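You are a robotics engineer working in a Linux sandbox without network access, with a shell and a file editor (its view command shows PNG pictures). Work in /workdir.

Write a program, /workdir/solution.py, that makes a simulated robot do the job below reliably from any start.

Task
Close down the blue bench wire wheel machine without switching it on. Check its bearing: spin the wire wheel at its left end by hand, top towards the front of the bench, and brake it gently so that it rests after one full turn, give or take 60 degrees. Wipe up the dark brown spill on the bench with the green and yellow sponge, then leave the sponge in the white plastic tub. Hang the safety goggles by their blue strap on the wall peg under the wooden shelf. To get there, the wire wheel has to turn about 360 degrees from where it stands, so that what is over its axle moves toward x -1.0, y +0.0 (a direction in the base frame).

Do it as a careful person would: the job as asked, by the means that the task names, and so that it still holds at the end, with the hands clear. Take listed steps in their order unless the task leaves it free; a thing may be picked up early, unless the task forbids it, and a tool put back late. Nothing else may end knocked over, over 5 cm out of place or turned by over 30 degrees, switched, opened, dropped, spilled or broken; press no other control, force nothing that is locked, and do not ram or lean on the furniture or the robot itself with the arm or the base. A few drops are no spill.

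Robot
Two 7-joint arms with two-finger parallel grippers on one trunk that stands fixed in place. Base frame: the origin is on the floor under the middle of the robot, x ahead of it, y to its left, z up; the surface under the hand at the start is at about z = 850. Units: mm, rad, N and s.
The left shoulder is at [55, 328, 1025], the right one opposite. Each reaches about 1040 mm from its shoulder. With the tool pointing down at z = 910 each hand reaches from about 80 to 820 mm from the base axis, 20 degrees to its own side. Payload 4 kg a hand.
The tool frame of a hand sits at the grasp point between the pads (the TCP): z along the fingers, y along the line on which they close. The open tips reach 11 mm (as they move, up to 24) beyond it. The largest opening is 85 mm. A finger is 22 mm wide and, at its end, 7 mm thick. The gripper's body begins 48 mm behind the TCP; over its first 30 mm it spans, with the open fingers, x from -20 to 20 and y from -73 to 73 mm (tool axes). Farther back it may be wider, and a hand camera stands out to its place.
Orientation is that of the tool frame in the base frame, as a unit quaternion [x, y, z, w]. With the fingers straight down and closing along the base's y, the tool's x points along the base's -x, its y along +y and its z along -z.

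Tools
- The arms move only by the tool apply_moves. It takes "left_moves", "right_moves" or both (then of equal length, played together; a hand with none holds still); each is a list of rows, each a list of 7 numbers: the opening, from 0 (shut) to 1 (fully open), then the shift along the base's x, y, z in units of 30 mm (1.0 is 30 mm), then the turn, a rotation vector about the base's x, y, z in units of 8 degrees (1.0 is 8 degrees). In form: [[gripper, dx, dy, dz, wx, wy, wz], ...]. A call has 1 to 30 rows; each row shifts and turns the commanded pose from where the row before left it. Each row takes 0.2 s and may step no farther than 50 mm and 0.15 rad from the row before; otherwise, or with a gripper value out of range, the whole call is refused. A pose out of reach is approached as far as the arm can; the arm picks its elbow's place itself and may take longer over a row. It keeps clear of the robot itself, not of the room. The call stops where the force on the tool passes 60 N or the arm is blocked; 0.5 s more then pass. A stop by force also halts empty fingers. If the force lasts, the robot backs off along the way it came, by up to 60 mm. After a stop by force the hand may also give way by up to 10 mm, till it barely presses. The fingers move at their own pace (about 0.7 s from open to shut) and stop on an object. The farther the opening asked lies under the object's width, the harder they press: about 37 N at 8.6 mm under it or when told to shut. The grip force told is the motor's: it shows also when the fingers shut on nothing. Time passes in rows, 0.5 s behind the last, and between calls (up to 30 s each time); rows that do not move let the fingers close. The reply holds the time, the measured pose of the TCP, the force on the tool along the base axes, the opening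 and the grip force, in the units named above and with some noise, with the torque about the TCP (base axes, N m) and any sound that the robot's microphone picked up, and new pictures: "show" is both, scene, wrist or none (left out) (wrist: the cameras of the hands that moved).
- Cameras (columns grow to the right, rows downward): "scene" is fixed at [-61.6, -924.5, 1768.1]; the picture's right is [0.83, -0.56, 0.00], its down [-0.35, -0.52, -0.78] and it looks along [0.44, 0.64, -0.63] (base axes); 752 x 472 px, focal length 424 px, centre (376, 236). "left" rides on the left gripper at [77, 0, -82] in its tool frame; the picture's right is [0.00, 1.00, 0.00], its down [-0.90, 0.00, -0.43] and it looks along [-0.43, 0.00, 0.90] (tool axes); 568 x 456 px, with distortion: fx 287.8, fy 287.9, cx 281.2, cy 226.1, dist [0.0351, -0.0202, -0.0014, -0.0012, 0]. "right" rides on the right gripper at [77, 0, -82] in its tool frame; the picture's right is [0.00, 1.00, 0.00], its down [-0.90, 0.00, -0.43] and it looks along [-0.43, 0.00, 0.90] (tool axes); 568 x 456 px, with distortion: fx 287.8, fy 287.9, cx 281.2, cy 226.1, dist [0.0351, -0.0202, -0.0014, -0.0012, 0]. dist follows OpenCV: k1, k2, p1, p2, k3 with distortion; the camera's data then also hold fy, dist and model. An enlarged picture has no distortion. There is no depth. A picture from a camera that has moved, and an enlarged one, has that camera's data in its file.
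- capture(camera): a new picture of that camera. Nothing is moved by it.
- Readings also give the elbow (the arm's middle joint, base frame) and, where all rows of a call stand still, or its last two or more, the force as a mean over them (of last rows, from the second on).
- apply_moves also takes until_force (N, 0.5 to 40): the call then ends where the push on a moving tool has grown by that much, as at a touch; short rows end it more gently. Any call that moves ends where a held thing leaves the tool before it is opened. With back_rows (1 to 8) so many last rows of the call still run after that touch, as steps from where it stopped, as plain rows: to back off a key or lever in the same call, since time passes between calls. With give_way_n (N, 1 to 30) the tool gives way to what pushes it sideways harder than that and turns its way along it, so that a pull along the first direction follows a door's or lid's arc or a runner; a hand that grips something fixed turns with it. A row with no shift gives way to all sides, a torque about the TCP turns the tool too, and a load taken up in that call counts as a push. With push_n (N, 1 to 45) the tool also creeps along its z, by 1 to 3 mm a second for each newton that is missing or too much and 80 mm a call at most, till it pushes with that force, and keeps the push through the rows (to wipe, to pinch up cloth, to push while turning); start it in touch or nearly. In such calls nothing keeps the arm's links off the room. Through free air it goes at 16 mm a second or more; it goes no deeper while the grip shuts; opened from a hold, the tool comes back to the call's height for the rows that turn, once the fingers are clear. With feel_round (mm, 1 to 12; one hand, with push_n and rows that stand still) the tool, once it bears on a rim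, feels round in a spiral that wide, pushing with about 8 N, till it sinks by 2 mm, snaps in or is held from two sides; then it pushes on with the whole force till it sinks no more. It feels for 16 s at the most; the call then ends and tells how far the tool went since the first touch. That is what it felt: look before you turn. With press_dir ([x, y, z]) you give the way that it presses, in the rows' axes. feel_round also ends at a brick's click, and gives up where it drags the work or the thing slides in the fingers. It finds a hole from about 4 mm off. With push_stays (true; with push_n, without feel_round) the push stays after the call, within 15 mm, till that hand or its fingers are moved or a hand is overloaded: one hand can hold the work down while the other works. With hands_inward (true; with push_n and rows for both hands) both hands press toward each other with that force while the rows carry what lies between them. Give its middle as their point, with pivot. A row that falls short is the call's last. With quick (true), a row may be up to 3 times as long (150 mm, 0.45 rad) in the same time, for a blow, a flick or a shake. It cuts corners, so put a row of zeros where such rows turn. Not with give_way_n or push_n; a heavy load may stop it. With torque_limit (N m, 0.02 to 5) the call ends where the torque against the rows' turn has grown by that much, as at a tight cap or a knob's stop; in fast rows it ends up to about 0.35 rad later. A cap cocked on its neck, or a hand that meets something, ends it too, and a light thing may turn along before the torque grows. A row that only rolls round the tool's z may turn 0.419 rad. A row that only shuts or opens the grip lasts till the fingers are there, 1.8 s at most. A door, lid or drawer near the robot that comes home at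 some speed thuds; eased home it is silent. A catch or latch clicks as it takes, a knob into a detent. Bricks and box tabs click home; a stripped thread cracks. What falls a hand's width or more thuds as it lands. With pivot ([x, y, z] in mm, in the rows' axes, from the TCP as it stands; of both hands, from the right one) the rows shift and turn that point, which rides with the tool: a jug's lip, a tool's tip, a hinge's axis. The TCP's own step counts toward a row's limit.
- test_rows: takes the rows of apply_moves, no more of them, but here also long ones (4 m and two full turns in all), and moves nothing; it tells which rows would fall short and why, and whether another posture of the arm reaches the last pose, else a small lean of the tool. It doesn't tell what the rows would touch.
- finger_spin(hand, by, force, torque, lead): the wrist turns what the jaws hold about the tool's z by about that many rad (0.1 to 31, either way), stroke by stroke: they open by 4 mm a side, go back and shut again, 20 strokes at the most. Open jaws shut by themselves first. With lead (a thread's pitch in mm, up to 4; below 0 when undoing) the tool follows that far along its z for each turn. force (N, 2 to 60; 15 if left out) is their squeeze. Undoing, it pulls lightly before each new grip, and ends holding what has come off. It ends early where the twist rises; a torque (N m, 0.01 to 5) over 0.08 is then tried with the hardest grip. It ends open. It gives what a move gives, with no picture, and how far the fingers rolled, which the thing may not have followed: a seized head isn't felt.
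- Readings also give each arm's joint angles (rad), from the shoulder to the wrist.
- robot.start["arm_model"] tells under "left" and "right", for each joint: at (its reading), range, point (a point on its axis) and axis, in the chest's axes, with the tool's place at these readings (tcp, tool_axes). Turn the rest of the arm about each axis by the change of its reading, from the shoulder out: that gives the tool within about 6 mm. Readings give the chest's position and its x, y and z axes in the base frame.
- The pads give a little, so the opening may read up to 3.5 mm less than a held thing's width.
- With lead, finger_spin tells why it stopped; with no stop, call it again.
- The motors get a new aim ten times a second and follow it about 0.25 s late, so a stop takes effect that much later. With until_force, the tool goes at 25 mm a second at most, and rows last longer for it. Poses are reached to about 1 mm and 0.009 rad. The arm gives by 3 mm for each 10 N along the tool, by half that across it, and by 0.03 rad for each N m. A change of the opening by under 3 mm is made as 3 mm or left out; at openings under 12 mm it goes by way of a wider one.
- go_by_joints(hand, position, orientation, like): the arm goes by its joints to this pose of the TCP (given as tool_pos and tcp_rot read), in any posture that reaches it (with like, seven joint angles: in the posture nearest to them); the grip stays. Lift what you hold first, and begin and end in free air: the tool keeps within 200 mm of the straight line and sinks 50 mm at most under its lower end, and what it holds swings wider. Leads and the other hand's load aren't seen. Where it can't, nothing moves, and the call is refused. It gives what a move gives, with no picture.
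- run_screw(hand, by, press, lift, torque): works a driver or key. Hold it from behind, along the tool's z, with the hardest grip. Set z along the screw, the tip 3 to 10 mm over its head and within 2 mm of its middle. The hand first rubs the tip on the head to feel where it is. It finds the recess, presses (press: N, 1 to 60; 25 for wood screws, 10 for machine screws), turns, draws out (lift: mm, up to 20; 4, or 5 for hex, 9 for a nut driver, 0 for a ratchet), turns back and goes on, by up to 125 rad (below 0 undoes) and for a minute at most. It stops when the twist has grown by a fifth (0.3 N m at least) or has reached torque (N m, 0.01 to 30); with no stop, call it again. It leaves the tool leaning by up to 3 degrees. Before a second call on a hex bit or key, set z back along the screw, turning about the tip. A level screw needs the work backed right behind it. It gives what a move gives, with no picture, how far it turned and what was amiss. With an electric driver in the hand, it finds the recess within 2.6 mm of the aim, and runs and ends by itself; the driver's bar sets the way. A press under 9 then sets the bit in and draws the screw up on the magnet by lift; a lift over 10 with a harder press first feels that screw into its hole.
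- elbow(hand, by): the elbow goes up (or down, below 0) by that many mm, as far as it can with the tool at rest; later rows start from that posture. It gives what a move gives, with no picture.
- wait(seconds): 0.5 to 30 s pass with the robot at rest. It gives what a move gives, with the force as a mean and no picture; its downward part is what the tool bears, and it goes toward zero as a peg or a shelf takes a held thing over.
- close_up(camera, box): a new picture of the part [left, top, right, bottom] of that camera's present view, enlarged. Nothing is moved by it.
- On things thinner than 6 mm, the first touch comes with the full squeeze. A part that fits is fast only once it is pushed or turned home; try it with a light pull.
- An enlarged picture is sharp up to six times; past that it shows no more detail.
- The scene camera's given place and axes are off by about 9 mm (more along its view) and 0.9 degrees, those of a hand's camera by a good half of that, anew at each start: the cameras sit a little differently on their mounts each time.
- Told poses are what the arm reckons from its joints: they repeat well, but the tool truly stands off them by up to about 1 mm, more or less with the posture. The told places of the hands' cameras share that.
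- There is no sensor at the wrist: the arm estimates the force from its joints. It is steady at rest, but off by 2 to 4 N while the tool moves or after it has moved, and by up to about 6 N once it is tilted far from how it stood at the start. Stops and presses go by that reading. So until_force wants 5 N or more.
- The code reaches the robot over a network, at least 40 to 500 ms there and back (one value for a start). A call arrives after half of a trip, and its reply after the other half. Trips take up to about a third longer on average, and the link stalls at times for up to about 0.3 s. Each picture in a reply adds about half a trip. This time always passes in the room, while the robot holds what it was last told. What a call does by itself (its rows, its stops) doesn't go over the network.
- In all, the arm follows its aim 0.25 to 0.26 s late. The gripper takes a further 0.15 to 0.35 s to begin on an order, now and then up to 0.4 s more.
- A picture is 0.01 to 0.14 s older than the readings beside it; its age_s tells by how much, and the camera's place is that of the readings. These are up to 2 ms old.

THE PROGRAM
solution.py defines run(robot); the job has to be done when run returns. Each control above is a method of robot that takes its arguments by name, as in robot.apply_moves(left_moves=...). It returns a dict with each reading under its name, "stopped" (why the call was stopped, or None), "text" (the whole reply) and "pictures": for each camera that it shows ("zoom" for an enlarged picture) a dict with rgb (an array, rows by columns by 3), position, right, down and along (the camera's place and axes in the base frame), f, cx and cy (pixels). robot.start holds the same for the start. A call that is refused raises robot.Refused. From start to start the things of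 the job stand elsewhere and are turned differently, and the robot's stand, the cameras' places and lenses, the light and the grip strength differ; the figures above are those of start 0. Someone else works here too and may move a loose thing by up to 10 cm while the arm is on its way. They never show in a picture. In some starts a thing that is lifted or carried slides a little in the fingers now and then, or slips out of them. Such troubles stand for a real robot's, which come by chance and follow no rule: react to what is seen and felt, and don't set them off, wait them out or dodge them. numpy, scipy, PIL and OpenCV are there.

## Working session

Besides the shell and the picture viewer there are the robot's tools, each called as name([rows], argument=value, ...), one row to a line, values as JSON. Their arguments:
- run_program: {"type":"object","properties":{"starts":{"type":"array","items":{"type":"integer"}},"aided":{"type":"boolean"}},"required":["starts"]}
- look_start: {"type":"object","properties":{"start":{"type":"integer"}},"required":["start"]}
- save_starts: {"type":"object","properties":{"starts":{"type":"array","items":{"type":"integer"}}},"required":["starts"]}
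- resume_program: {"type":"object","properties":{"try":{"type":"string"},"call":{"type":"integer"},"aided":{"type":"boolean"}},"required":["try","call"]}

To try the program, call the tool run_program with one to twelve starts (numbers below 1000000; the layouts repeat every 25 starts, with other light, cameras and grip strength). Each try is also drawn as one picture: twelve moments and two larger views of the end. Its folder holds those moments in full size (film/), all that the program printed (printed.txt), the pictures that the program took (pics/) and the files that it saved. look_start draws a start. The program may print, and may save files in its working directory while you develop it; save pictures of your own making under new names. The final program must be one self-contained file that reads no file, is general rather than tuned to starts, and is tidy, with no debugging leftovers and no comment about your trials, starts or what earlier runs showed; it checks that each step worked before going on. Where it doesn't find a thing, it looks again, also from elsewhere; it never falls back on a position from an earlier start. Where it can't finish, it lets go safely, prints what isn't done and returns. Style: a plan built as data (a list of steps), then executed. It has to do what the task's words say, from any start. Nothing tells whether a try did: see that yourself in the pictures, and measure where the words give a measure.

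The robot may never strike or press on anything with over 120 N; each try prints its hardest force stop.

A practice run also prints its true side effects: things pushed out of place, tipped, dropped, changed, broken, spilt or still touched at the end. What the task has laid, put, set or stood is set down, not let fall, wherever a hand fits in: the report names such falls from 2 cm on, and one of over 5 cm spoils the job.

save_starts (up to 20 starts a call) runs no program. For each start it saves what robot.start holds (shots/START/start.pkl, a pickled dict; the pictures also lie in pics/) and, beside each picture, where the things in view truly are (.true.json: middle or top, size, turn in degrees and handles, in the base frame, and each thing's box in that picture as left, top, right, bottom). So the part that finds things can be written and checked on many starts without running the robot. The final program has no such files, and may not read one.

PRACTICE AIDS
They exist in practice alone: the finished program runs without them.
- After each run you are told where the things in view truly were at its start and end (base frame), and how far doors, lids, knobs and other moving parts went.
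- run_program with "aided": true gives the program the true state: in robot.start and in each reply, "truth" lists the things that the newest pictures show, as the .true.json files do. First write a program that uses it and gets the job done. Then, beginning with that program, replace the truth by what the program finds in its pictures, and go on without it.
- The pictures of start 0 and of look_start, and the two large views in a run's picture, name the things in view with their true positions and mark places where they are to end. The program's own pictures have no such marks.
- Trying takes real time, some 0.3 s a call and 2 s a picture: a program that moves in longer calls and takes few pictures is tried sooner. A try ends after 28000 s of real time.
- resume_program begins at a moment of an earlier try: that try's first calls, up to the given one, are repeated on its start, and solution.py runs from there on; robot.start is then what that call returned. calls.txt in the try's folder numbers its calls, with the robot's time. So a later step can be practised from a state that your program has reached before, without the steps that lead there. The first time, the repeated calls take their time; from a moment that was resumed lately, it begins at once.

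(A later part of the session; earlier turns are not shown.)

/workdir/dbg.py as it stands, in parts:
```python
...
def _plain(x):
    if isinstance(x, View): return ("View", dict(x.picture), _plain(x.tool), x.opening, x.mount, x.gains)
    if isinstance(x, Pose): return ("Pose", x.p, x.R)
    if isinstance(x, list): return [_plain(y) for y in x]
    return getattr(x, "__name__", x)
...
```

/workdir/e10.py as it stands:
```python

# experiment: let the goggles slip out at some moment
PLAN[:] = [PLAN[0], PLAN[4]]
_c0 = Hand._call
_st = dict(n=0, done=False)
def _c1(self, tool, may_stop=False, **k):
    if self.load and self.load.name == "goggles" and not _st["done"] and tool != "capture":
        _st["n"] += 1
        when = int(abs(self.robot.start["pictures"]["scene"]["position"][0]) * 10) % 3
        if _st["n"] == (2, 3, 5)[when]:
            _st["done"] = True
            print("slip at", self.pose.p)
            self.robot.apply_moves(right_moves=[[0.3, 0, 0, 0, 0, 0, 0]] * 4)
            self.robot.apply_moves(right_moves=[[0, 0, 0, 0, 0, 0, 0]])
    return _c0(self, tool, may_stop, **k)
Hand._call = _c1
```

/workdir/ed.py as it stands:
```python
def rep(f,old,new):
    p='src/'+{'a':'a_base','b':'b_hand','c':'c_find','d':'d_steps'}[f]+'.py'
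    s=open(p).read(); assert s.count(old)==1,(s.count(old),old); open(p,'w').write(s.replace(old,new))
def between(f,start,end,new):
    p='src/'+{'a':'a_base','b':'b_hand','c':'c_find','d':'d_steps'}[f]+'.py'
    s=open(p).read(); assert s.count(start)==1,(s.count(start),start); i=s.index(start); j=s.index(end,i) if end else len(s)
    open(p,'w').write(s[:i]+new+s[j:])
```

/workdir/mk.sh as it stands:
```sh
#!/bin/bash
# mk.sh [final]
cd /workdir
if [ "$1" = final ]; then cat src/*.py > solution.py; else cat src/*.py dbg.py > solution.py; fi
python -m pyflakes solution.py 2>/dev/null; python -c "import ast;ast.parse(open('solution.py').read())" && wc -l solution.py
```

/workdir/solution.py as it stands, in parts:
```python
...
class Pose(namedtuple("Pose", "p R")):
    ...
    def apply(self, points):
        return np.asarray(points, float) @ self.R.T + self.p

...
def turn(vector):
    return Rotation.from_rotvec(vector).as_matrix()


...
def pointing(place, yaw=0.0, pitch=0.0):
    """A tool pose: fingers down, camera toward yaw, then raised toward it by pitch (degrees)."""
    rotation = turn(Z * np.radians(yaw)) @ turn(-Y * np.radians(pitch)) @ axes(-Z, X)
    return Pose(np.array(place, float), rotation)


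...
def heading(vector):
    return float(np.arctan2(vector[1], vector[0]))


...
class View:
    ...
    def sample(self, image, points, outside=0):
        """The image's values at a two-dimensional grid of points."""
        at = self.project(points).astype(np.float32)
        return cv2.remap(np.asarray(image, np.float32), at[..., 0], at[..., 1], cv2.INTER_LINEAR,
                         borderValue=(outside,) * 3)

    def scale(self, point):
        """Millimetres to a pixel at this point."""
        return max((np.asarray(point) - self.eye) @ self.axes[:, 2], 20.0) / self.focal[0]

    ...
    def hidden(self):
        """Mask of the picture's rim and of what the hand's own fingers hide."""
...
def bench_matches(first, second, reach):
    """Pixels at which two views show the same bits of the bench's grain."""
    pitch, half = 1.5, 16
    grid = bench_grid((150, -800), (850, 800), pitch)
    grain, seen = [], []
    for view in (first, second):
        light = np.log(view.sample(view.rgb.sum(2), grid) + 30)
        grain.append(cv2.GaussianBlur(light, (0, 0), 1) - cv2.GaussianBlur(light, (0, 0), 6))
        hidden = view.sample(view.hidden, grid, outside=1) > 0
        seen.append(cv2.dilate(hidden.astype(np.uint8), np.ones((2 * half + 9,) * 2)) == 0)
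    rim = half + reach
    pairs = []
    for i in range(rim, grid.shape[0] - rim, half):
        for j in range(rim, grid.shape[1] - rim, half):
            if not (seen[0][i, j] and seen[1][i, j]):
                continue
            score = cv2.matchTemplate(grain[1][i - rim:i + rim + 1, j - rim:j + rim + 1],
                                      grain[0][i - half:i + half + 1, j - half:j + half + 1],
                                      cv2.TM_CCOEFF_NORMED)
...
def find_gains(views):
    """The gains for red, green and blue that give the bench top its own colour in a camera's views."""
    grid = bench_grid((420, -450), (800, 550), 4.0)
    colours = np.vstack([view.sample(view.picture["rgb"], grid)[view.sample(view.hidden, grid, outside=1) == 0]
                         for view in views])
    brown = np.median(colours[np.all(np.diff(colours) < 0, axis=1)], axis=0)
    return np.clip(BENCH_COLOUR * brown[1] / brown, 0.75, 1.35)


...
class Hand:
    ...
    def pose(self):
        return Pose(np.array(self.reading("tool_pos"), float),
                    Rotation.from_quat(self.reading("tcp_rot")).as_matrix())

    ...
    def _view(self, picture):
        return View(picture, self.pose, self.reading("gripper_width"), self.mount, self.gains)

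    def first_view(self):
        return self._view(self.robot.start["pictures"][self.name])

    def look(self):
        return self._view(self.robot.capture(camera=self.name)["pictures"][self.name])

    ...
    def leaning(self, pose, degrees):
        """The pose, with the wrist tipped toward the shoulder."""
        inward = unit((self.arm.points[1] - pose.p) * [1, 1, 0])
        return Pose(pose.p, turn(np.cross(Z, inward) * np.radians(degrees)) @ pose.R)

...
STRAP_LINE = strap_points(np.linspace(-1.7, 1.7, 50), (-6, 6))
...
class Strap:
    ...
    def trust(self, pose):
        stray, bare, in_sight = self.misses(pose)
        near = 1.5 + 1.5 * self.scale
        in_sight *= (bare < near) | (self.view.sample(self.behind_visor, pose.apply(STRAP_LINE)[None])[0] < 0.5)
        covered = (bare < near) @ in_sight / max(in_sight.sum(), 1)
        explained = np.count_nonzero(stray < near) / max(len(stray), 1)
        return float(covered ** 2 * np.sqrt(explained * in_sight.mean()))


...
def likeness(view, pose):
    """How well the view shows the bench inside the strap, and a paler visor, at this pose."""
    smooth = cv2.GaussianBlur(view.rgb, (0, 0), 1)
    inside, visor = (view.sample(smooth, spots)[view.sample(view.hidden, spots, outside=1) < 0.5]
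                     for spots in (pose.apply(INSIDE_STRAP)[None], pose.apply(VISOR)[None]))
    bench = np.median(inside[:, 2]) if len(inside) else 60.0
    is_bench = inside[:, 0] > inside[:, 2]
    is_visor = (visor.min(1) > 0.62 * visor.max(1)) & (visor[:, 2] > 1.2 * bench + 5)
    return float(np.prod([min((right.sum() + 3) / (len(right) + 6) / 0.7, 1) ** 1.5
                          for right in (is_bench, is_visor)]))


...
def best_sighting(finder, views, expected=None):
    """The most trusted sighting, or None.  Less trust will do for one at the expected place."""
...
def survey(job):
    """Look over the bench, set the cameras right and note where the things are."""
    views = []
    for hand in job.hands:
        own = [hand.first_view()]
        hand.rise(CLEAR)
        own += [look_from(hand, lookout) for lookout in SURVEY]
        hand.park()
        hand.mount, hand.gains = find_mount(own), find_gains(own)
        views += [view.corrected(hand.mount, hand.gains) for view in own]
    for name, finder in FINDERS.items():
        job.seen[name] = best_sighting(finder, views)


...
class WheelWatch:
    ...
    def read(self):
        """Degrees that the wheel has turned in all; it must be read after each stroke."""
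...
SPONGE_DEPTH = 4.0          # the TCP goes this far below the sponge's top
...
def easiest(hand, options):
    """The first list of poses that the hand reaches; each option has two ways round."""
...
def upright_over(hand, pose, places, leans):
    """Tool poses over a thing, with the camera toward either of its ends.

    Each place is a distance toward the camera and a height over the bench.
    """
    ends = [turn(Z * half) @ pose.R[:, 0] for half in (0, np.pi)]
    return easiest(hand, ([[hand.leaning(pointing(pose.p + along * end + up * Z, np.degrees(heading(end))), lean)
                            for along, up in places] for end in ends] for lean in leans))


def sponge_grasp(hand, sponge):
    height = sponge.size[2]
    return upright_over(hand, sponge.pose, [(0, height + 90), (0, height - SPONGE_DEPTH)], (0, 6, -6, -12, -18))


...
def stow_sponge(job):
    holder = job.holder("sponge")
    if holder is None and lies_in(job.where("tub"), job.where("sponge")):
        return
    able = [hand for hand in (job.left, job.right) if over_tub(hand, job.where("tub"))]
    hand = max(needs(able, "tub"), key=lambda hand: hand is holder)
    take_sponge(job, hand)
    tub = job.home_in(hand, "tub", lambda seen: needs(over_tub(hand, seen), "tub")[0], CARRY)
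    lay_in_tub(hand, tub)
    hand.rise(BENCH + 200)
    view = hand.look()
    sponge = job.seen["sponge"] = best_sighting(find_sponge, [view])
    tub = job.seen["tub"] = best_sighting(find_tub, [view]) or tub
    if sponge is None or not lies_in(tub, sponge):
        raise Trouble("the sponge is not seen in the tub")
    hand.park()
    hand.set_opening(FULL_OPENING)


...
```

run_program(starts=[801,803,809,816,818,822], aided=true)

```text
start 801: the program crashed; ended at 93 s after 35 calls; force stops 0; side effects: sponge was laid on the spill, not wiped over it; picture: runs/030_start801/film.png
truly, at the start (base frame, mm): wire wheel middle [700.0, -98.0, 980.0], turned to 0.0 degrees (shut 0.0, open 360.0); sponge middle [277.0, 80.0, 866.0]; plastic tub middle [360.0, 334.0, 873.0], turned -92.0 degrees; safety goggles middle [528.0, -339.0, 887.0], turned 58.0 degrees; tape measure middle [495.0, 250.0, 883.0], turned -70.0 degrees; hammer middle [495.0, 530.0, 866.0], turned -86.0 degrees; pliers middle [607.0, 348.0, 858.0], turned -85.0 degrees; wire wheel switch middle [617.0, -188.0, 885.0], turned to -0.0 degrees (shut 0.0, open 35.0); wing nut middle [649.0, 152.0, 874.0], turned -157.0 degrees; nut middle [630.0, 128.0, 868.0], turned -121.0 degrees; steel bar middle [490.0, 30.0, 856.0], turned -90.0 degrees; cross screwdriver middle [595.0, 590.0, 865.0], turned -82.0 degrees; washer middle [637.0, 98.0, 865.0], turned 128.0 degrees; steel bar middle [540.0, 30.0, 856.0], turned -87.0 degrees; nut middle [681.0, 152.0, 868.0], turned -84.0 degrees; bolt middle [663.0, 122.0, 873.0], turned 90.0 degrees
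truly, at the end (base frame, mm): wire wheel middle [700.0, -98.0, 980.0], turned to 0.0 degrees (shut 0.0, open 360.0); sponge middle [277.0, 80.0, 866.0]; plastic tub middle [360.0, 334.0, 873.0], turned -92.0 degrees; safety goggles middle [528.0, -339.0, 887.0], turned 58.0 degrees; wire wheel switch middle [617.0, -188.0, 885.0], turned to -0.0 degrees (shut 0.0, open 35.0); wire wheel cord middle [797.0, -401.0, 875.0]; hammer middle [495.0, 530.0, 866.0], turned -86.0 degrees; steel bar middle [490.0, 30.0, 856.0], turned -90.0 degrees; steel bar middle [540.0, 30.0, 856.0], turned -87.0 degrees
truly, parts that move: wire wheel turns from 0 (shut) to 360 (open) degrees: 0 at the start, 0 to 0 on the way, 0 at the end; wire wheel switch turns from 0 (shut) to 35 (open) degrees: -0 at the start, -0 to -0 on the way, -0 at the end
Traceback (most recent call last):
  File "solution.py", line 1502, in run
    _run(_Spy(robot))
    ~~~~^^^^^^^^^^^^^
  File "solution.py", line 1448, in run
    undone = [step.aim for step in PLAN if not carry_out(job, step)]
                                               ~~~~~~~~~^^^^^^^^^^^
  File "solution.py", line 1496, in carry_out
    _P("== STEP", step.aim); r = _co(job, step); _P("== END", r, "turn", job.wheel_turn, "peg", job.peg); return r
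                                 ~~~^^^^^^^^^^^
  File "solution.py", line 1436, in carry_out
    step.action(job)
    ~~~~~~~~~~~^^^^^
  File "solution.py", line 1371, in hang_goggles
    take_goggles(job, hand)
    ~~~~~~~~~~~~^^^^^^^^^^^
  File "solution.py", line 1354, in take_goggles
    goggles = job.home_in(hand, "goggles", lambda seen: strap_grasp(job, hand, seen)[0], 1130)
  File "solution.py", line 938, in home_in
    now = best_sighting(FINDERS[name], [hand.look()], before)
  File "solution.py", line 1518, in g
    _dn[0] += 1; _pk.dump(([_plain(x) for x in a], k, dict(_T)), open(f"d{_dn[0]:02d}_{name[:4]}.pkl", "wb")); _P("# dump", _dn[0])
                 ~~~~~~~~^^^^^^^^^^^^^^^^^^^^^^^^^^^^^^^^^^^^^^^^^^^^^^^^^^^^^^^^^^^^^^^^^^^^^^^^^^^^^^^^^^^^
_pickle.PicklingError: Can't pickle <class '<run_path>.Sighting'>: import of module '<run_path>' failed

start 803: the program crashed; ended at 109 s after 35 calls; force stops 0; side effects: sponge was laid on the spill, not wiped over it; picture: runs/030_start803/film.png
truly, at the start (base frame, mm): wire wheel middle [700.0, -148.0, 980.0], turned to 0.0 degrees (shut 0.0, open 360.0); sponge middle [388.0, -2.0, 866.0]; plastic tub middle [266.0, 411.0, 873.0], turned -99.0 degrees; safety goggles middle [587.0, -465.0, 887.0], turned -154.0 degrees; wall peg top [860.0, -100.0, 1304.0], turned -90.0 degrees; tape measure middle [530.0, 254.0, 883.0], turned -70.0 degrees; hammer middle [530.0, 534.0, 866.0], turned -86.0 degrees; wire wheel switch middle [617.0, -238.0, 885.0], turned to -0.0 degrees (shut 0.0, open 35.0); pliers middle [642.0, 352.0, 858.0], turned -85.0 degrees; steel bar middle [490.0, -20.0, 856.0], turned -90.0 degrees; nut middle [665.0, 132.0, 868.0], turned -121.0 degrees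; wing nut middle [684.0, 156.0, 874.0], turned -157.0 degrees; steel bar middle [540.0, -20.0, 856.0], turned -87.0 degrees
truly, at the end (base frame, mm): wire wheel middle [700.0, -148.0, 980.0], turned to 0.0 degrees (shut 0.0, open 360.0); sponge middle [388.0, -2.0, 866.0]; plastic tub middle [266.0, 411.0, 873.0], turned -99.0 degrees; safety goggles middle [587.0, -465.0, 887.0], turned -154.0 degrees; wall peg top [860.0, -100.0, 1304.0], turned -90.0 degrees; wire wheel cord middle [797.0, -451.0, 875.0]; wire wheel plug middle [907.0, -440.0, 1000.0], turned -90.0 degrees; funnel middle [750.0, -840.0, 1022.0], turned -90.0 degrees; hammer middle [530.0, 534.0, 866.0], turned -86.0 degrees
truly, parts that move: wire wheel turns from 0 (shut) to 360 (open) degrees: 0 at the start, 0 to 0 on the way, 0 at the end; wire wheel switch turns from 0 (shut) to 35 (open) degrees: -0 at the start, -0 to -0 on the way, -0 at the end
Traceback (most recent call last):
  File "solution.py", line 1502, in run
    _run(_Spy(robot))
    ~~~~^^^^^^^^^^^^^
  File "solution.py", line 1448, in run
    undone = [step.aim for step in PLAN if not carry_out(job, step)]
                                               ~~~~~~~~~^^^^^^^^^^^
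  File "solution.py", line 1496, in carry_out
    _P("== STEP", step.aim); r = _co(job, step); _P("== END", r, "turn", job.wheel_turn, "peg", job.peg); return r
                                 ~~~^^^^^^^^^^^
  File "solution.py", line 1436, in carry_out
    step.action(job)
    ~~~~~~~~~~~^^^^^
  File "solution.py", line 1371, in hang_goggles
    take_goggles(job, hand)
    ~~~~~~~~~~~~^^^^^^^^^^^
  File "solution.py", line 1354, in take_goggles
    goggles = job.home_in(hand, "goggles", lambda seen: strap_grasp(job, hand, seen)[0], 1130)
  File "solution.py", line 938, in home_in
    now = best_sighting(FINDERS[name], [hand.look()], before)
  File "solution.py", line 1518, in g
    _dn[0] += 1; _pk.dump(([_plain(x) for x in a], k, dict(_T)), open(f"d{_dn[0]:02d}_{name[:4]}.pkl", "wb")); _P("# dump", _dn[0])
                 ~~~~~~~~^^^^^^^^^^^^^^^^^^^^^^^^^^^^^^^^^^^^^^^^^^^^^^^^^^^^^^^^^^^^^^^^^^^^^^^^^^^^^^^^^^^^
_pickle.PicklingError: Can't pickle <class '<run_path>.Sighting'>: import of module '<run_path>' failed

start 809: the program crashed; ended at 99 s after 35 calls; force stops 0; side effects: sponge was laid on the spill, not wiped over it; picture: runs/030_start809/film.png
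truly, at the start (base frame, mm): wire wheel middle [750.0, -98.0, 980.0], turned to 0.0 degrees (shut 0.0, open 360.0); sponge middle [379.0, 112.0, 866.0]; plastic tub middle [363.0, 288.0, 873.0], turned -152.0 degrees; safety goggles middle [460.0, -305.0, 887.0], turned -97.0 degrees; hammer middle [580.0, 493.0, 866.0], turned -86.0 degrees; tape measure middle [580.0, 213.0, 883.0], turned -70.0 degrees; wire wheel switch middle [667.0, -188.0, 885.0], turned to -0.0 degrees (shut 0.0, open 35.0); pliers middle [692.0, 311.0, 858.0], turned -85.0 degrees; steel bar middle [540.0, 30.0, 856.0], turned -90.0 degrees
truly, at the end (base frame, mm): wire wheel middle [750.0, -98.0, 980.0], turned to 0.0 degrees (shut 0.0, open 360.0); sponge middle [379.0, 112.0, 866.0]; plastic tub middle [363.0, 288.0, 873.0], turned -152.0 degrees; safety goggles middle [385.0, -339.0, 887.0], turned -92.0 degrees; wire wheel switch middle [667.0, -188.0, 885.0], turned to -0.0 degrees (shut 0.0, open 35.0); steel bar middle [540.0, 30.0, 856.0], turned -90.0 degrees; steel bar middle [590.0, 30.0, 856.0], turned -87.0 degrees; wire wheel cord middle [847.0, -401.0, 875.0]; washer middle [722.0, 61.0, 865.0], turned 128.0 degrees; nut middle [715.0, 91.0, 868.0], turned -121.0 degrees; bolt middle [748.0, 85.0, 873.0], turned 90.0 degrees; nut middle [778.0, 61.0, 868.0], turned 7.0 degrees; steel parts dish middle [750.0, 83.0, 871.0], turned -90.0 degrees; nut middle [772.0, 75.0, 873.0], turned -129.0 degrees; wing nut middle [734.0, 115.0, 874.0], turned -157.0 degrees; washer middle [785.0, 91.0, 865.0], turned -75.0 degrees
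truly, parts that move: wire wheel turns from 0 (shut) to 360 (open) degrees: 0 at the start, 0 to 0 on the way, 0 at the end; wire wheel switch turns from 0 (shut) to 35 (open) degrees: -0 at the start, -0 to -0 on the way, -0 at the end
Traceback (most recent call last):
  File "solution.py", line 1502, in run
    _run(_Spy(robot))
    ~~~~^^^^^^^^^^^^^
  File "solution.py", line 1448, in run
    undone = [step.aim for step in PLAN if not carry_out(job, step)]
                                               ~~~~~~~~~^^^^^^^^^^^
  File "solution.py", line 1496, in carry_out
    _P("== STEP", step.aim); r = _co(job, step); _P("== END", r, "turn", job.wheel_turn, "peg", job.peg); return r
                                 ~~~^^^^^^^^^^^
  File "solution.py", line 1436, in carry_out
    step.action(job)
    ~~~~~~~~~~~^^^^^
  File "solution.py", line 1371, in hang_goggles
    take_goggles(job, hand)
    ~~~~~~~~~~~~^^^^^^^^^^^
  File "solution.py", line 1354, in take_goggles
    goggles = job.home_in(hand, "goggles", lambda seen: strap_grasp(job, hand, seen)[0], 1130)
  File "solution.py", line 938, in home_in
    now = best_sighting(FINDERS[name], [hand.look()], before)
  File "solution.py", line 1518, in g
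    _dn[0] += 1; _pk.dump(([_plain(x) for x in a], k, dict(_T)), open(f"d{_dn[0]:02d}_{name[:4]}.pkl", "wb")); _P("# dump", _dn[0])
                 ~~~~~~~~^^^^^^^^^^^^^^^^^^^^^^^^^^^^^^^^^^^^^^^^^^^^^^^^^^^^^^^^^^^^^^^^^^^^^^^^^^^^^^^^^^^^
_pickle.PicklingError: Can't pickle <class '<run_path>.Sighting'>: import of module '<run_path>' failed

start 816: the program crashed; ended at 99 s after 34 calls; force stops 0; side effects: sponge was laid on the spill, not wiped over it; picture: runs/030_start816/film.png
truly, at the start (base frame, mm): wire wheel middle [700.0, -348.0, 980.0], turned to 0.0 degrees (shut 0.0, open 360.0); sponge middle [250.0, -264.0, 866.0]; plastic tub middle [325.0, 31.0, 873.0], turned 101.0 degrees; safety goggles middle [388.0, -646.0, 887.0], turned -47.0 degrees; wall peg top [860.0, -300.0, 1304.0], turned -90.0 degrees; steel bar middle [490.0, -220.0, 856.0], turned -90.0 degrees; hammer middle [474.0, 280.0, 866.0], turned -86.0 degrees; sanding block middle [474.0, 500.0, 865.0], turned -10.0 degrees; cross screwdriver middle [574.0, 340.0, 865.0], turned -82.0 degrees; steel bar middle [540.0, -220.0, 856.0], turned -87.0 degrees; wire wheel switch middle [617.0, -438.0, 885.0], turned to -0.0 degrees (shut 0.0, open 35.0); flat screwdriver middle [634.0, 340.0, 865.0], turned -93.0 degrees; pliers middle [586.0, 98.0, 858.0], turned -85.0 degrees; nut middle [644.0, -166.0, 868.0], turned 139.0 degrees; wire brush middle [704.0, 350.0, 870.0], turned -88.0 degrees; bolt middle [642.0, -128.0, 873.0], turned 90.0 degrees
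truly, at the end (base frame, mm): wire wheel middle [700.0, -348.0, 980.0], turned to 0.0 degrees (shut 0.0, open 360.0); sponge middle [250.0, -264.0, 866.0]; plastic tub middle [325.0, 31.0, 873.0], turned 101.0 degrees; safety goggles middle [388.0, -646.0, 887.0], turned -47.0 degrees; wall peg top [860.0, -300.0, 1304.0], turned -90.0 degrees; wire wheel switch middle [617.0, -438.0, 885.0], turned to -0.0 degrees (shut 0.0, open 35.0); steel bar middle [490.0, -220.0, 856.0], turned -90.0 degrees; steel bar middle [540.0, -220.0, 856.0], turned -87.0 degrees; sanding block middle [474.0, 500.0, 865.0], turned -10.0 degrees; wire wheel cord middle [797.0, -651.0, 875.0]
truly, parts that move: wire wheel turns from 0 (shut) to 360 (open) degrees: 0 at the start, 0 to 0 on the way, 0 at the end; wire wheel switch turns from 0 (shut) to 35 (open) degrees: -0 at the start, -0 to -0 on the way, -0 at the end
Traceback (most recent call last):
  File "solution.py", line 1502, in run
    _run(_Spy(robot))
    ~~~~^^^^^^^^^^^^^
  File "solution.py", line 1448, in run
    undone = [step.aim for step in PLAN if not carry_out(job, step)]
                                               ~~~~~~~~~^^^^^^^^^^^
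  File "solution.py", line 1496, in carry_out
    _P("== STEP", step.aim); r = _co(job, step); _P("== END", r, "turn", job.wheel_turn, "peg", job.peg); return r
                                 ~~~^^^^^^^^^^^
  File "solution.py", line 1436, in carry_out
    step.action(job)
    ~~~~~~~~~~~^^^^^
  File "solution.py", line 1371, in hang_goggles
    take_goggles(job, hand)
    ~~~~~~~~~~~~^^^^^^^^^^^
  File "solution.py", line 1354, in take_goggles
    goggles = job.home_in(hand, "goggles", lambda seen: strap_grasp(job, hand, seen)[0], 1130)
  File "solution.py", line 938, in home_in
    now = best_sighting(FINDERS[name], [hand.look()], before)
  File "solution.py", line 1518, in g
    _dn[0] += 1; _pk.dump(([_plain(x) for x in a], k, dict(_T)), open(f"d{_dn[0]:02d}_{name[:4]}.pkl", "wb")); _P("# dump", _dn[0])
                 ~~~~~~~~^^^^^^^^^^^^^^^^^^^^^^^^^^^^^^^^^^^^^^^^^^^^^^^^^^^^^^^^^^^^^^^^^^^^^^^^^^^^^^^^^^^^
_pickle.PicklingError: Can't pickle <class '<run_path>.Sighting'>: import of module '<run_path>' failed

start 818: the program crashed; ended at 94 s after 35 calls; force stops 0; side effects: sponge was laid on the spill, not wiped over it; picture: runs/030_start818/film.png
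truly, at the start (base frame, mm): wire wheel middle [700.0, -248.0, 980.0], turned to 0.0 degrees (shut 0.0, open 360.0); sponge middle [322.0, 85.0, 866.0]; plastic tub middle [351.0, 259.0, 873.0], turned 156.0 degrees; safety goggles middle [416.0, -484.0, 887.0], turned -151.0 degrees; wall peg top [860.0, -200.0, 1304.0], turned -90.0 degrees; hammer middle [530.0, 411.0, 866.0], turned -86.0 degrees; wire wheel switch middle [617.0, -338.0, 885.0], turned to -0.0 degrees (shut 0.0, open 35.0); tape measure middle [530.0, 131.0, 883.0], turned -70.0 degrees; steel bar middle [490.0, -120.0, 856.0], turned -90.0 degrees; steel bar middle [540.0, -120.0, 856.0], turned -87.0 degrees; pliers middle [642.0, 229.0, 858.0], turned -85.0 degrees; cross screwdriver middle [630.0, 471.0, 865.0], turned -82.0 degrees; sanding block middle [530.0, 631.0, 865.0], turned -10.0 degrees; flat screwdriver middle [690.0, 471.0, 865.0], turned -93.0 degrees
truly, at the end (base frame, mm): wire wheel middle [700.0, -248.0, 980.0], turned to 0.0 degrees (shut 0.0, open 360.0); sponge middle [322.0, 85.0, 866.0]; plastic tub middle [351.0, 259.0, 873.0], turned 156.0 degrees; safety goggles middle [416.0, -484.0, 887.0], turned -151.0 degrees; wall peg top [860.0, -200.0, 1304.0], turned -90.0 degrees; wire wheel switch middle [617.0, -338.0, 885.0], turned to -0.0 degrees (shut 0.0, open 35.0); wire wheel cord middle [797.0, -551.0, 875.0]; wire wheel plug middle [907.0, -540.0, 1000.0], turned -90.0 degrees; steel bar middle [490.0, -120.0, 856.0], turned -90.0 degrees; steel bar middle [540.0, -120.0, 856.0], turned -87.0 degrees
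truly, parts that move: wire wheel turns from 0 (shut) to 360 (open) degrees: 0 at the start, 0 to 0 on the way, 0 at the end; wire wheel switch turns from 0 (shut) to 35 (open) degrees: -0 at the start, -0 to -0 on the way, -0 at the end
Traceback (most recent call last):
  File "solution.py", line 1502, in run
    _run(_Spy(robot))
    ~~~~^^^^^^^^^^^^^
  File "solution.py", line 1448, in run
    undone = [step.aim for step in PLAN if not carry_out(job, step)]
                                               ~~~~~~~~~^^^^^^^^^^^
  File "solution.py", line 1496, in carry_out
    _P("== STEP", step.aim); r = _co(job, step); _P("== END", r, "turn", job.wheel_turn, "peg", job.peg); return r
                                 ~~~^^^^^^^^^^^
  File "solution.py", line 1436, in carry_out
    step.action(job)
    ~~~~~~~~~~~^^^^^
  File "solution.py", line 1371, in hang_goggles
    take_goggles(job, hand)
    ~~~~~~~~~~~~^^^^^^^^^^^
  File "solution.py", line 1354, in take_goggles
    goggles = job.home_in(hand, "goggles", lambda seen: strap_grasp(job, hand, seen)[0], 1130)
  File "solution.py", line 938, in home_in
    now = best_sighting(FINDERS[name], [hand.look()], before)
  File "solution.py", line 1518, in g
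    _dn[0] += 1; _pk.dump(([_plain(x) for x in a], k, dict(_T)), open(f"d{_dn[0]:02d}_{name[:4]}.pkl", "wb")); _P("# dump", _dn[0])
                 ~~~~~~~~^^^^^^^^^^^^^^^^^^^^^^^^^^^^^^^^^^^^^^^^^^^^^^^^^^^^^^^^^^^^^^^^^^^^^^^^^^^^^^^^^^^^
_pickle.PicklingError: Can't pickle <class '<run_path>.Sighting'>: import of module '<run_path>' failed

start 822: the program crashed; ended at 96 s after 35 calls; force stops 0; side effects: sponge was laid on the spill, not wiped over it; picture: runs/030_start822/film.png
truly, at the start (base frame, mm): wire wheel middle [750.0, -198.0, 980.0], turned to 0.0 degrees (shut 0.0, open 360.0); sponge middle [410.0, -42.0, 866.0]; plastic tub middle [350.0, 426.0, 873.0], turned 124.0 degrees; safety goggles middle [512.0, -497.0, 887.0], turned -14.0 degrees; hammer middle [526.0, 430.0, 866.0], turned -86.0 degrees; tape measure middle [527.0, 150.0, 883.0], turned -70.0 degrees; pliers middle [638.0, 248.0, 858.0], turned -85.0 degrees; wire wheel switch middle [667.0, -288.0, 885.0], turned to -0.0 degrees (shut 0.0, open 35.0); cross screwdriver middle [626.0, 490.0, 865.0], turned -82.0 degrees; steel bar middle [540.0, -70.0, 856.0], turned -90.0 degrees; steel bar middle [590.0, -70.0, 856.0], turned -87.0 degrees; sanding block middle [526.0, 650.0, 865.0], turned -10.0 degrees; flat screwdriver middle [686.0, 490.0, 865.0], turned -93.0 degrees
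truly, at the end (base frame, mm): wire wheel middle [750.0, -198.0, 980.0], turned to 0.0 degrees (shut 0.0, open 360.0); sponge middle [410.0, -42.0, 866.0]; plastic tub middle [350.0, 426.0, 873.0], turned 124.0 degrees; safety goggles middle [512.0, -497.0, 887.0], turned -14.0 degrees; steel bar middle [540.0, -70.0, 856.0], turned -90.0 degrees; steel bar middle [590.0, -70.0, 856.0], turned -87.0 degrees; wire wheel cord middle [847.0, -501.0, 875.0]; hammer middle [526.0, 430.0, 866.0], turned -86.0 degrees
truly, parts that move: wire wheel turns from 0 (shut) to 360 (open) degrees: 0 at the start, 0 to 0 on the way, 0 at the end; wire wheel switch turns from 0 (shut) to 35 (open) degrees: -0 at the start, -0 to -0 on the way, -0 at the end
Traceback (most recent call last):
  File "solution.py", line 1502, in run
    _run(_Spy(robot))
    ~~~~^^^^^^^^^^^^^
  File "solution.py", line 1448, in run
    undone = [step.aim for step in PLAN if not carry_out(job, step)]
                                               ~~~~~~~~~^^^^^^^^^^^
  File "solution.py", line 1496, in carry_out
    _P("== STEP", step.aim); r = _co(job, step); _P("== END", r, "turn", job.wheel_turn, "peg", job.peg); return r
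                                 ~~~^^^^^^^^^^^
  File "solution.py", line 1436, in carry_out
    step.action(job)
    ~~~~~~~~~~~^^^^^
  File "solution.py", line 1371, in hang_goggles
    take_goggles(job, hand)
    ~~~~~~~~~~~~^^^^^^^^^^^
  File "solution.py", line 1354, in take_goggles
    goggles = job.home_in(hand, "goggles", lambda seen: strap_grasp(job, hand, seen)[0], 1130)
  File "solution.py", line 938, in home_in
    now = best_sighting(FINDERS[name], [hand.look()], before)
  File "solution.py", line 1518, in g
    _dn[0] += 1; _pk.dump(([_plain(x) for x in a], k, dict(_T)), open(f"d{_dn[0]:02d}_{name[:4]}.pkl", "wb")); _P("# dump", _dn[0])
                 ~~~~~~~~^^^^^^^^^^^^^^^^^^^^^^^^^^^^^^^^^^^^^^^^^^^^^^^^^^^^^^^^^^^^^^^^^^^^^^^^^^^^^^^^^^^^
_pickle.PicklingError: Can't pickle <class '<run_path>.Sighting'>: import of module '<run_path>' failed
```

```bash
cd /workdir && sed -i 's/    if isinstance(x, Pose): return ("Pose", x.p, x.R)/    if isinstance(x, Sighting): return None\n&/' dbg.py && sed -i 's/(2, 3, 5)\[when\]/(2, 3, 4)[when]/' e10.py && cat src/*.py dbg.py e10.py > solution.py && grep -n -A4 "^def _plain" solution.py
```

```text
1509:def _plain(x):
1510-    if isinstance(x, View): return ("View", dict(x.picture), _plain(x.tool), x.opening, x.mount, x.gains)
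1511-    if isinstance(x, Sighting): return None
1512-    if isinstance(x, Pose): return ("Pose", x.p, x.R)
1513-    if isinstance(x, list): return [_plain(y) for y in x]
```

run_program(starts=[809,818,822], aided=true)

```text
start 809: the program ran to its end; ended at 559 s after 261 calls; force stops 0; side effects: goggles on the floor; sponge was laid on the spill, not wiped over it; picture: runs/031_start809/film.png
truly, at the start (base frame, mm): wire wheel middle [750.0, -98.0, 980.0], turned to 0.0 degrees (shut 0.0, open 360.0); sponge middle [379.0, 112.0, 866.0]; plastic tub middle [363.0, 288.0, 873.0], turned -152.0 degrees; safety goggles middle [460.0, -305.0, 887.0], turned -97.0 degrees; hammer middle [580.0, 493.0, 866.0], turned -86.0 degrees; tape measure middle [580.0, 213.0, 883.0], turned -70.0 degrees; wire wheel switch middle [667.0, -188.0, 885.0], turned to -0.0 degrees (shut 0.0, open 35.0); pliers middle [692.0, 311.0, 858.0], turned -85.0 degrees; steel bar middle [540.0, 30.0, 856.0], turned -90.0 degrees
truly, at the end (base frame, mm): wire wheel middle [750.0, -98.0, 980.0], turned to 0.0 degrees (shut 0.0, open 360.0); sponge middle [379.0, 112.0, 866.0]; plastic tub middle [363.0, 288.0, 873.0], turned -152.0 degrees
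truly, parts that move: wire wheel turns from 0 (shut) to 360 (open) degrees: 0 at the start, 0 to 0 on the way, 0 at the end; wire wheel switch turns from 0 (shut) to 35 (open) degrees: -0 at the start, -0 to -0 on the way, -0 at the end
slip at [ 499.7 -199.7 1279.8]
Could not yet hang the goggles on the peg: the goggles left the right hand.
Could not yet hang the goggles on the peg: the strap is out of reach.
Could not yet hang the goggles on the peg: the goggles cannot be found.
Could not yet hang the goggles on the peg: the goggles cannot be found.
Could not yet hang the goggles on the peg: the strap is out of reach.
Could not yet hang the goggles on the peg: the goggles cannot be found.
Not done: hang the goggles on the peg.

start 818: the program ran to its end; ended at 178 s after 77 calls; force stops 0; side effects: sponge was laid on the spill, not wiped over it; picture: runs/031_start818/film.png
truly, at the start (base frame, mm): wire wheel middle [700.0, -248.0, 980.0], turned to 0.0 degrees (shut 0.0, open 360.0); sponge middle [322.0, 85.0, 866.0]; plastic tub middle [351.0, 259.0, 873.0], turned 156.0 degrees; safety goggles middle [416.0, -484.0, 887.0], turned -151.0 degrees; wall peg top [860.0, -200.0, 1304.0], turned -90.0 degrees; hammer middle [530.0, 411.0, 866.0], turned -86.0 degrees; wire wheel switch middle [617.0, -338.0, 885.0], turned to -0.0 degrees (shut 0.0, open 35.0); tape measure middle [530.0, 131.0, 883.0], turned -70.0 degrees; steel bar middle [490.0, -120.0, 856.0], turned -90.0 degrees; steel bar middle [540.0, -120.0, 856.0], turned -87.0 degrees; pliers middle [642.0, 229.0, 858.0], turned -85.0 degrees; cross screwdriver middle [630.0, 471.0, 865.0], turned -82.0 degrees; sanding block middle [530.0, 631.0, 865.0], turned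 -10.0 degrees; flat screwdriver middle [690.0, 471.0, 865.0], turned -93.0 degrees
truly, at the end (base frame, mm): wire wheel middle [700.0, -248.0, 980.0], turned to 0.0 degrees (shut 0.0, open 360.0); sponge middle [322.0, 85.0, 866.0]; plastic tub middle [351.0, 259.0, 873.0], turned 156.0 degrees; safety goggles middle [826.0, -201.0, 1225.0], turned -82.0 degrees; wall peg top [860.0, -200.0, 1304.0], turned -90.0 degrees
truly, parts that move: wire wheel turns from 0 (shut) to 360 (open) degrees: 0 at the start, 0 to 0 on the way, 0 at the end; wire wheel switch turns from 0 (shut) to 35 (open) degrees: -0 at the start, -0 to -0 on the way, -0 at the end
slip at [ 469.9 -517.3  978.5]
Could not yet hang the goggles on the peg: the goggles left the right hand.
All is done.

start 822: the program ran to its end; ended at 521 s after 257 calls; force stops 0; side effects: goggles is still touched; sponge was laid on the spill, not wiped over it; picture: runs/031_start822/film.png
truly, at the start (base frame, mm): wire wheel middle [750.0, -198.0, 980.0], turned to 0.0 degrees (shut 0.0, open 360.0); sponge middle [410.0, -42.0, 866.0]; plastic tub middle [350.0, 426.0, 873.0], turned 124.0 degrees; safety goggles middle [512.0, -497.0, 887.0], turned -14.0 degrees; hammer middle [526.0, 430.0, 866.0], turned -86.0 degrees; tape measure middle [527.0, 150.0, 883.0], turned -70.0 degrees; pliers middle [638.0, 248.0, 858.0], turned -85.0 degrees; wire wheel switch middle [667.0, -288.0, 885.0], turned to -0.0 degrees (shut 0.0, open 35.0); cross screwdriver middle [626.0, 490.0, 865.0], turned -82.0 degrees; steel bar middle [540.0, -70.0, 856.0], turned -90.0 degrees; steel bar middle [590.0, -70.0, 856.0], turned -87.0 degrees; sanding block middle [526.0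, 650.0, 865.0], turned -10.0 degrees; flat screwdriver middle [686.0, 490.0, 865.0], turned -93.0 degrees
truly, at the end (base frame, mm): wire wheel middle [750.0, -198.0, 980.0], turned to 0.0 degrees (shut 0.0, open 360.0); sponge middle [410.0, -42.0, 866.0]; plastic tub middle [350.0, 426.0, 873.0], turned 124.0 degrees; safety goggles middle [148.0, -312.0, 819.0], turned 95.0 degrees; hammer middle [526.0, 430.0, 866.0], turned -86.0 degrees
truly, parts that move: wire wheel turns from 0 (shut) to 360 (open) degrees: 0 at the start, 0 to 0 on the way, 0 at the end; wire wheel switch turns from 0 (shut) to 35 (open) degrees: -0 at the start, -0 to -0 on the way, -0 at the end
slip at [ 428.9 -434.6 1269.2]
Could not yet hang the goggles on the peg: the goggles left the right hand.
Could not yet hang the goggles on the peg: the strap is out of reach.
Could not yet hang the goggles on the peg: the strap is out of reach.
Could not yet hang the goggles on the peg: the strap is out of reach.
Could not yet hang the goggles on the peg: the strap is out of reach.
Could not yet hang the goggles on the peg: the strap is out of reach.
Not done: hang the goggles on the peg.
```

```bash
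cd /workdir && python - <<'E'
from ed import *
rep('b','''    def first_view(self):
        return self._view(self.robot.start["pictures"][self.name])

''','')
rep('d','own = [hand.first_view()]','own = [hand.look()]')
rep('d','best_sighting(find_tub, [view]) or tub','best_sighting(find_tub, [view], tub) or tub')
rep('a','''    colours = np.vstack([view.sample(view.picture["rgb"], grid)[view.sample(view.hidden, grid, outside=1) == 0]
                         for view in views])
''','''    colours = np.vstack([view.sample(view.picture["rgb"], grid)[view.shows(grid)] for view in views])
''')
rep('a','''    def scale(self, point):''','''    def shows(self, points):
        """Which points of a two-dimensional grid lie in the picture, and not behind the fingers."""
        return self.sample(self.hidden, points, outside=1) == 0

    def scale(self, point):''')
rep('a','''        hidden = view.sample(view.hidden, grid, outside=1) > 0
        seen.append(cv2.dilate(hidden.astype(np.uint8), np.ones((2 * half + 9,) * 2)) == 0)
''','''        seen.append(cv2.erode(view.shows(grid).astype(np.uint8), np.ones((2 * half + 9,) * 2)) > 0)
''')
rep('c','''    inside, visor = (view.sample(smooth, spots)[view.sample(view.hidden, spots, outside=1) < 0.5]
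''','''    inside, visor = (view.sample(smooth, spots)[view.shows(spots)]
''')
rep('c','''        in_sight *= (bare < near) | (self.view.sample(self.behind_visor, pose.apply(STRAP_LINE)[None])[0] < 0.5)
''','''        behind_visor = self.view.sample(self.behind_visor, pose.apply(STRAP_LINE)[None])[0] > 0.5
        in_sight *= (bare < near) | ~behind_visor
''')
rep('d','''    ends = [turn(Z * half) @ pose.R[:, 0] for half in (0, np.pi)]
    return easiest(hand, ([[hand.leaning(pointing(pose.p + along * end + up * Z, np.degrees(heading(end))), lean)
                            for along, up in places] for end in ends] for lean in leans))
''','''    def poses(end, lean):
        yaw = np.degrees(heading(end))
        return [hand.leaning(pointing(pose.p + along * end + up * Z, yaw), lean) for along, up in places]

    return easiest(hand, ([poses(side * pose.R[:, 0], lean) for side in (1, -1)] for lean in leans))
''')
rep('d','''    height = sponge.size[2]
    return upright_over(hand, sponge.pose, [(0, height + 90), (0, height - SPONGE_DEPTH)], (0, 6, -6, -12, -18))
''','''    hover, grasp = (0, sponge.size[2] + 90), (0, sponge.size[2] - SPONGE_DEPTH)
    return upright_over(hand, sponge.pose, [hover, grasp], leans=(0, 6, -6, -12, -18))
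''')
E
./mk.sh final; python - <<'E'
import re,ast
s=open('/workdir/solution.py').read()
print([ (i+1,len(l)) for i,l in enumerate(s.splitlines()) if len(l)>110])
t=ast.parse(s)
names=set()
for n in ast.walk(t):
    if isinstance(n,(ast.FunctionDef,ast.ClassDef)): names.add(n.name)
for n in t.body:
    if isinstance(n,ast.Assign):
        for x in ast.walk(n.targets[0]):
            if isinstance(x,ast.Name): names.add(x.id)
print('unused',[n for n in names if len(re.findall(r'\b'+n+r'\b',s))<2])
print([l.strip() for l in s.splitlines() if 'print(' in l or 'open(' in l])
E
python -m pyflakes --version; grep -n '#' solution.py | cut -c1-150
```

```text
1451 solution.py
[]
unused []
['print(f"While backing off: {trouble}.")', 'print(f"Could not yet {step.aim}: {trouble}.")', 'print("Not done: " + "; ".join(undone) + "." if undone else "All is done.")']
19:BENCH = 850.0               # height of the bench top
20:BENCH_COLOUR = np.array([1.33, 1.0, 0.76])     # its red and blue, to its green
21:CLEAR = 1230.0              # the hands travel at this height, above all on the bench
23:TIP_REACH = 24.0            # shut finger tips, beyond the TCP
36:# ---------------------------------------------------------------- geometry
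114:# ---------------------------------------------------------------- pictures
294:# ---------------------------------------------------------------- arms
296:EASY_REACH = 680.0          # from the shoulder to the wrist
297:# How far each joint keeps from the low and the high end of its range.
525:# ---------------------------------------------------------------- finding things
527:# What a finder reports: a pose, how far it can be trusted (0 to 1), and a size if that varies.
646:# The machine, from the hub of its wheel.
786:# The wooden plate that bears the peg, from the top of the peg's rod, halfway along it.
874:# ---------------------------------------------------------------- the robot's knowledge
879:# Where a hand looks from, as (x, y toward its own side, z, yaw toward its own side, pitch).
884:# What a hand carries: its name, its pose in the tool frame and the tool's pose when it was taken.
969:# ---------------------------------------------------------------- the wire wheel
973:OUTWARD = unit([-0.743, 0, 0.669])      # where the finger tips meet the rim, in front of the guard
974:ONWARD = np.cross(-Y, OUTWARD)          # the way the rim is to move there
976:FLICK_TURN = 70.0                       # degrees that one flick is good for
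977:BRAKED_TURN = 32.0                      # degrees through which the fingers can stay on the rim
978:# The watching camera's place from the hub, nearly on the wheel's axis, with its yaw, pitch and roll.
1072:# ---------------------------------------------------------------- the sponge
1074:CARRY = 1060.0              # the sponge is carried at this height
1075:SPONGE_SQUEEZE = 0.61       # the opening, as a part of the sponge's width
1076:SPONGE_DEPTH = 4.0          # the TCP goes this far below the sponge's top
1079:TUB_PLAY = 8.3              # between the open fingers and the sponge; more would jam them in the tub
1080:SLIDE_OFF = (13.0, -48.0)   # the TCP from the tub's middle toward the camera: at the sponge, and off its end
1261:# ---------------------------------------------------------------- the goggles
1263:# Points on the outside of the nearly shut gripper and its camera, in the tool frame.
1268:# Points on the outside of the goggles, in their own frame.
1271:# What the hand must keep clear of: the machine from its hub, the wall's fittings from the peg.
1278:PEG_FROM_HUB = np.array([160.0, 50.0, 324.0])   # where to look first
1279:OVER_PEG = np.array([-10.0, 0.0, 33.0])         # the strap's back, between the peg's tip and the shelf
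1405:# ---------------------------------------------------------------- the plan
1407:# The things of a step are looked for afresh if it fails more than once.
python3.13: No module named pyflakes
```

```bash
cd /workdir && cat > chk.py <<'E'
import dis,builtins,types,ast,re
s=open('solution.py').read(); g={}; c=compile(s,'s','exec'); exec(c,g)
def walk(c):
    for i in dis.get_instructions(c):
        if i.opname in('LOAD_GLOBAL',) and i.argval not in g and not hasattr(builtins,i.argval): print('undefined',i.argval,c.co_name)
    for k in c.co_consts:
        if isinstance(k,types.CodeType): walk(k)
walk(c)
for n in ast.parse(s).body:
    if isinstance(n,(ast.Import,ast.ImportFrom)):
        for a in n.names:
            if len(re.findall(r'\b'+(a.asname or a.name)+r'\b',s))<2: print('unused import',a.name)
for f in ast.walk(ast.parse(s)):
    if isinstance(f,ast.FunctionDef):
        L={x.id for x in ast.walk(f) if isinstance(x,ast.Name) and isinstance(x.ctx,ast.Load)}
        S={x.id for x in ast.walk(f) if isinstance(x,ast.Name) and isinstance(x.ctx,ast.Store)}|{a.arg for a in f.args.args}
        if S-L-{'_','self'}: print('unused local',f.name,S-L-{'_','self'})
print('checked')
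E
python chk.py; md5sum solution.py
```

```text
checked
f4f64c1e91e0e090ae6903aa2cc357b1  solution.py
```

run_program(starts=[1009,1016])

```text
start 1009: the program ran to its end; ended at 316 s after 179 calls; force stops 0; side effects: none; picture: runs/032_start1009/film.png
truly, at the start (base frame, mm): wire wheel middle [750.0, -98.0, 980.0], turned to 0.0 degrees (shut 0.0, open 360.0); sponge middle [379.0, 112.0, 866.0]; plastic tub middle [363.0, 288.0, 873.0], turned -152.0 degrees; safety goggles middle [460.0, -305.0, 887.0], turned -97.0 degrees; hammer middle [580.0, 493.0, 866.0], turned -86.0 degrees; tape measure middle [580.0, 213.0, 883.0], turned -70.0 degrees; wire wheel switch middle [667.0, -188.0, 885.0], turned to -0.0 degrees (shut 0.0, open 35.0); pliers middle [692.0, 311.0, 858.0], turned -85.0 degrees; steel bar middle [540.0, 30.0, 856.0], turned -90.0 degrees
truly, at the end (base frame, mm): wire wheel middle [750.0, -98.0, 980.0], turned to 359.8 degrees (shut 0.0, open 360.0); sponge middle [370.0, 294.0, 870.0]; plastic tub middle [361.0, 289.0, 873.0], turned -152.0 degrees; safety goggles middle [872.0, -53.0, 1226.0], turned -83.0 degrees
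truly, parts that move: wire wheel turns from 0 (shut) to 360 (open) degrees: 0 at the start, -1.3 to 359.8 on the way, 359.8 at the end; wire wheel switch turns from 0 (shut) to 35 (open) degrees: -0 at the start, -0 to -0 on the way, -0 at the end
All is done.

start 1016: the program ran to its end; ended at 323 s after 164 calls; force stops 0; side effects: none; picture: runs/032_start1016/film.png
truly, at the start (base frame, mm): wire wheel middle [700.0, -348.0, 980.0], turned to 0.0 degrees (shut 0.0, open 360.0); sponge middle [250.0, -264.0, 866.0]; plastic tub middle [325.0, 31.0, 873.0], turned 101.0 degrees; safety goggles middle [388.0, -646.0, 887.0], turned -47.0 degrees; steel bar middle [490.0, -220.0, 856.0], turned -90.0 degrees; hammer middle [474.0, 280.0, 866.0], turned -86.0 degrees; sanding block middle [474.0, 500.0, 865.0], turned -10.0 degrees; cross screwdriver middle [574.0, 340.0, 865.0], turned -82.0 degrees; steel bar middle [540.0, -220.0, 856.0], turned -87.0 degrees; wire wheel switch middle [617.0, -438.0, 885.0], turned to -0.0 degrees (shut 0.0, open 35.0); flat screwdriver middle [634.0, 340.0, 865.0], turned -93.0 degrees; washer middle [616.0, -152.0, 865.0], turned 128.0 degrees; pliers middle [586.0, 98.0, 858.0], turned -85.0 degrees; nut middle [609.0, -122.0, 868.0], turned -121.0 degrees; wire brush middle [704.0, 350.0, 870.0], turned -88.0 degrees; bolt middle [642.0, -128.0, 873.0], turned 90.0 degrees
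truly, at the end (base frame, mm): wire wheel middle [700.0, -348.0, 980.0], turned to 360.4 degrees (shut 0.0, open 360.0); sponge middle [323.0, 42.0, 870.0]; plastic tub middle [325.0, 31.0, 873.0], turned 101.0 degrees; safety goggles middle [824.0, -303.0, 1226.0], turned -81.0 degrees; sanding block middle [474.0, 500.0, 865.0], turned -10.0 degrees
truly, parts that move: wire wheel turns from 0 (shut) to 360 (open) degrees: 0 at the start, -1.4 to 360.7 on the way, 360.4 at the end; wire wheel switch turns from 0 (shut) to 35 (open) degrees: -0 at the start, -0 to -0 on the way, -0 at the end
All is done.
```

```bash
cd /workdir && md5sum solution.py && wc -l solution.py && python chk.py; ls runs | tail
```

```text
f4f64c1e91e0e090ae6903aa2cc357b1  solution.py
1451 solution.py
checked
030_start803
030_start809
030_start816
030_start818
030_start822
031_start809
031_start818
031_start822
032_start1009
032_start1016
```

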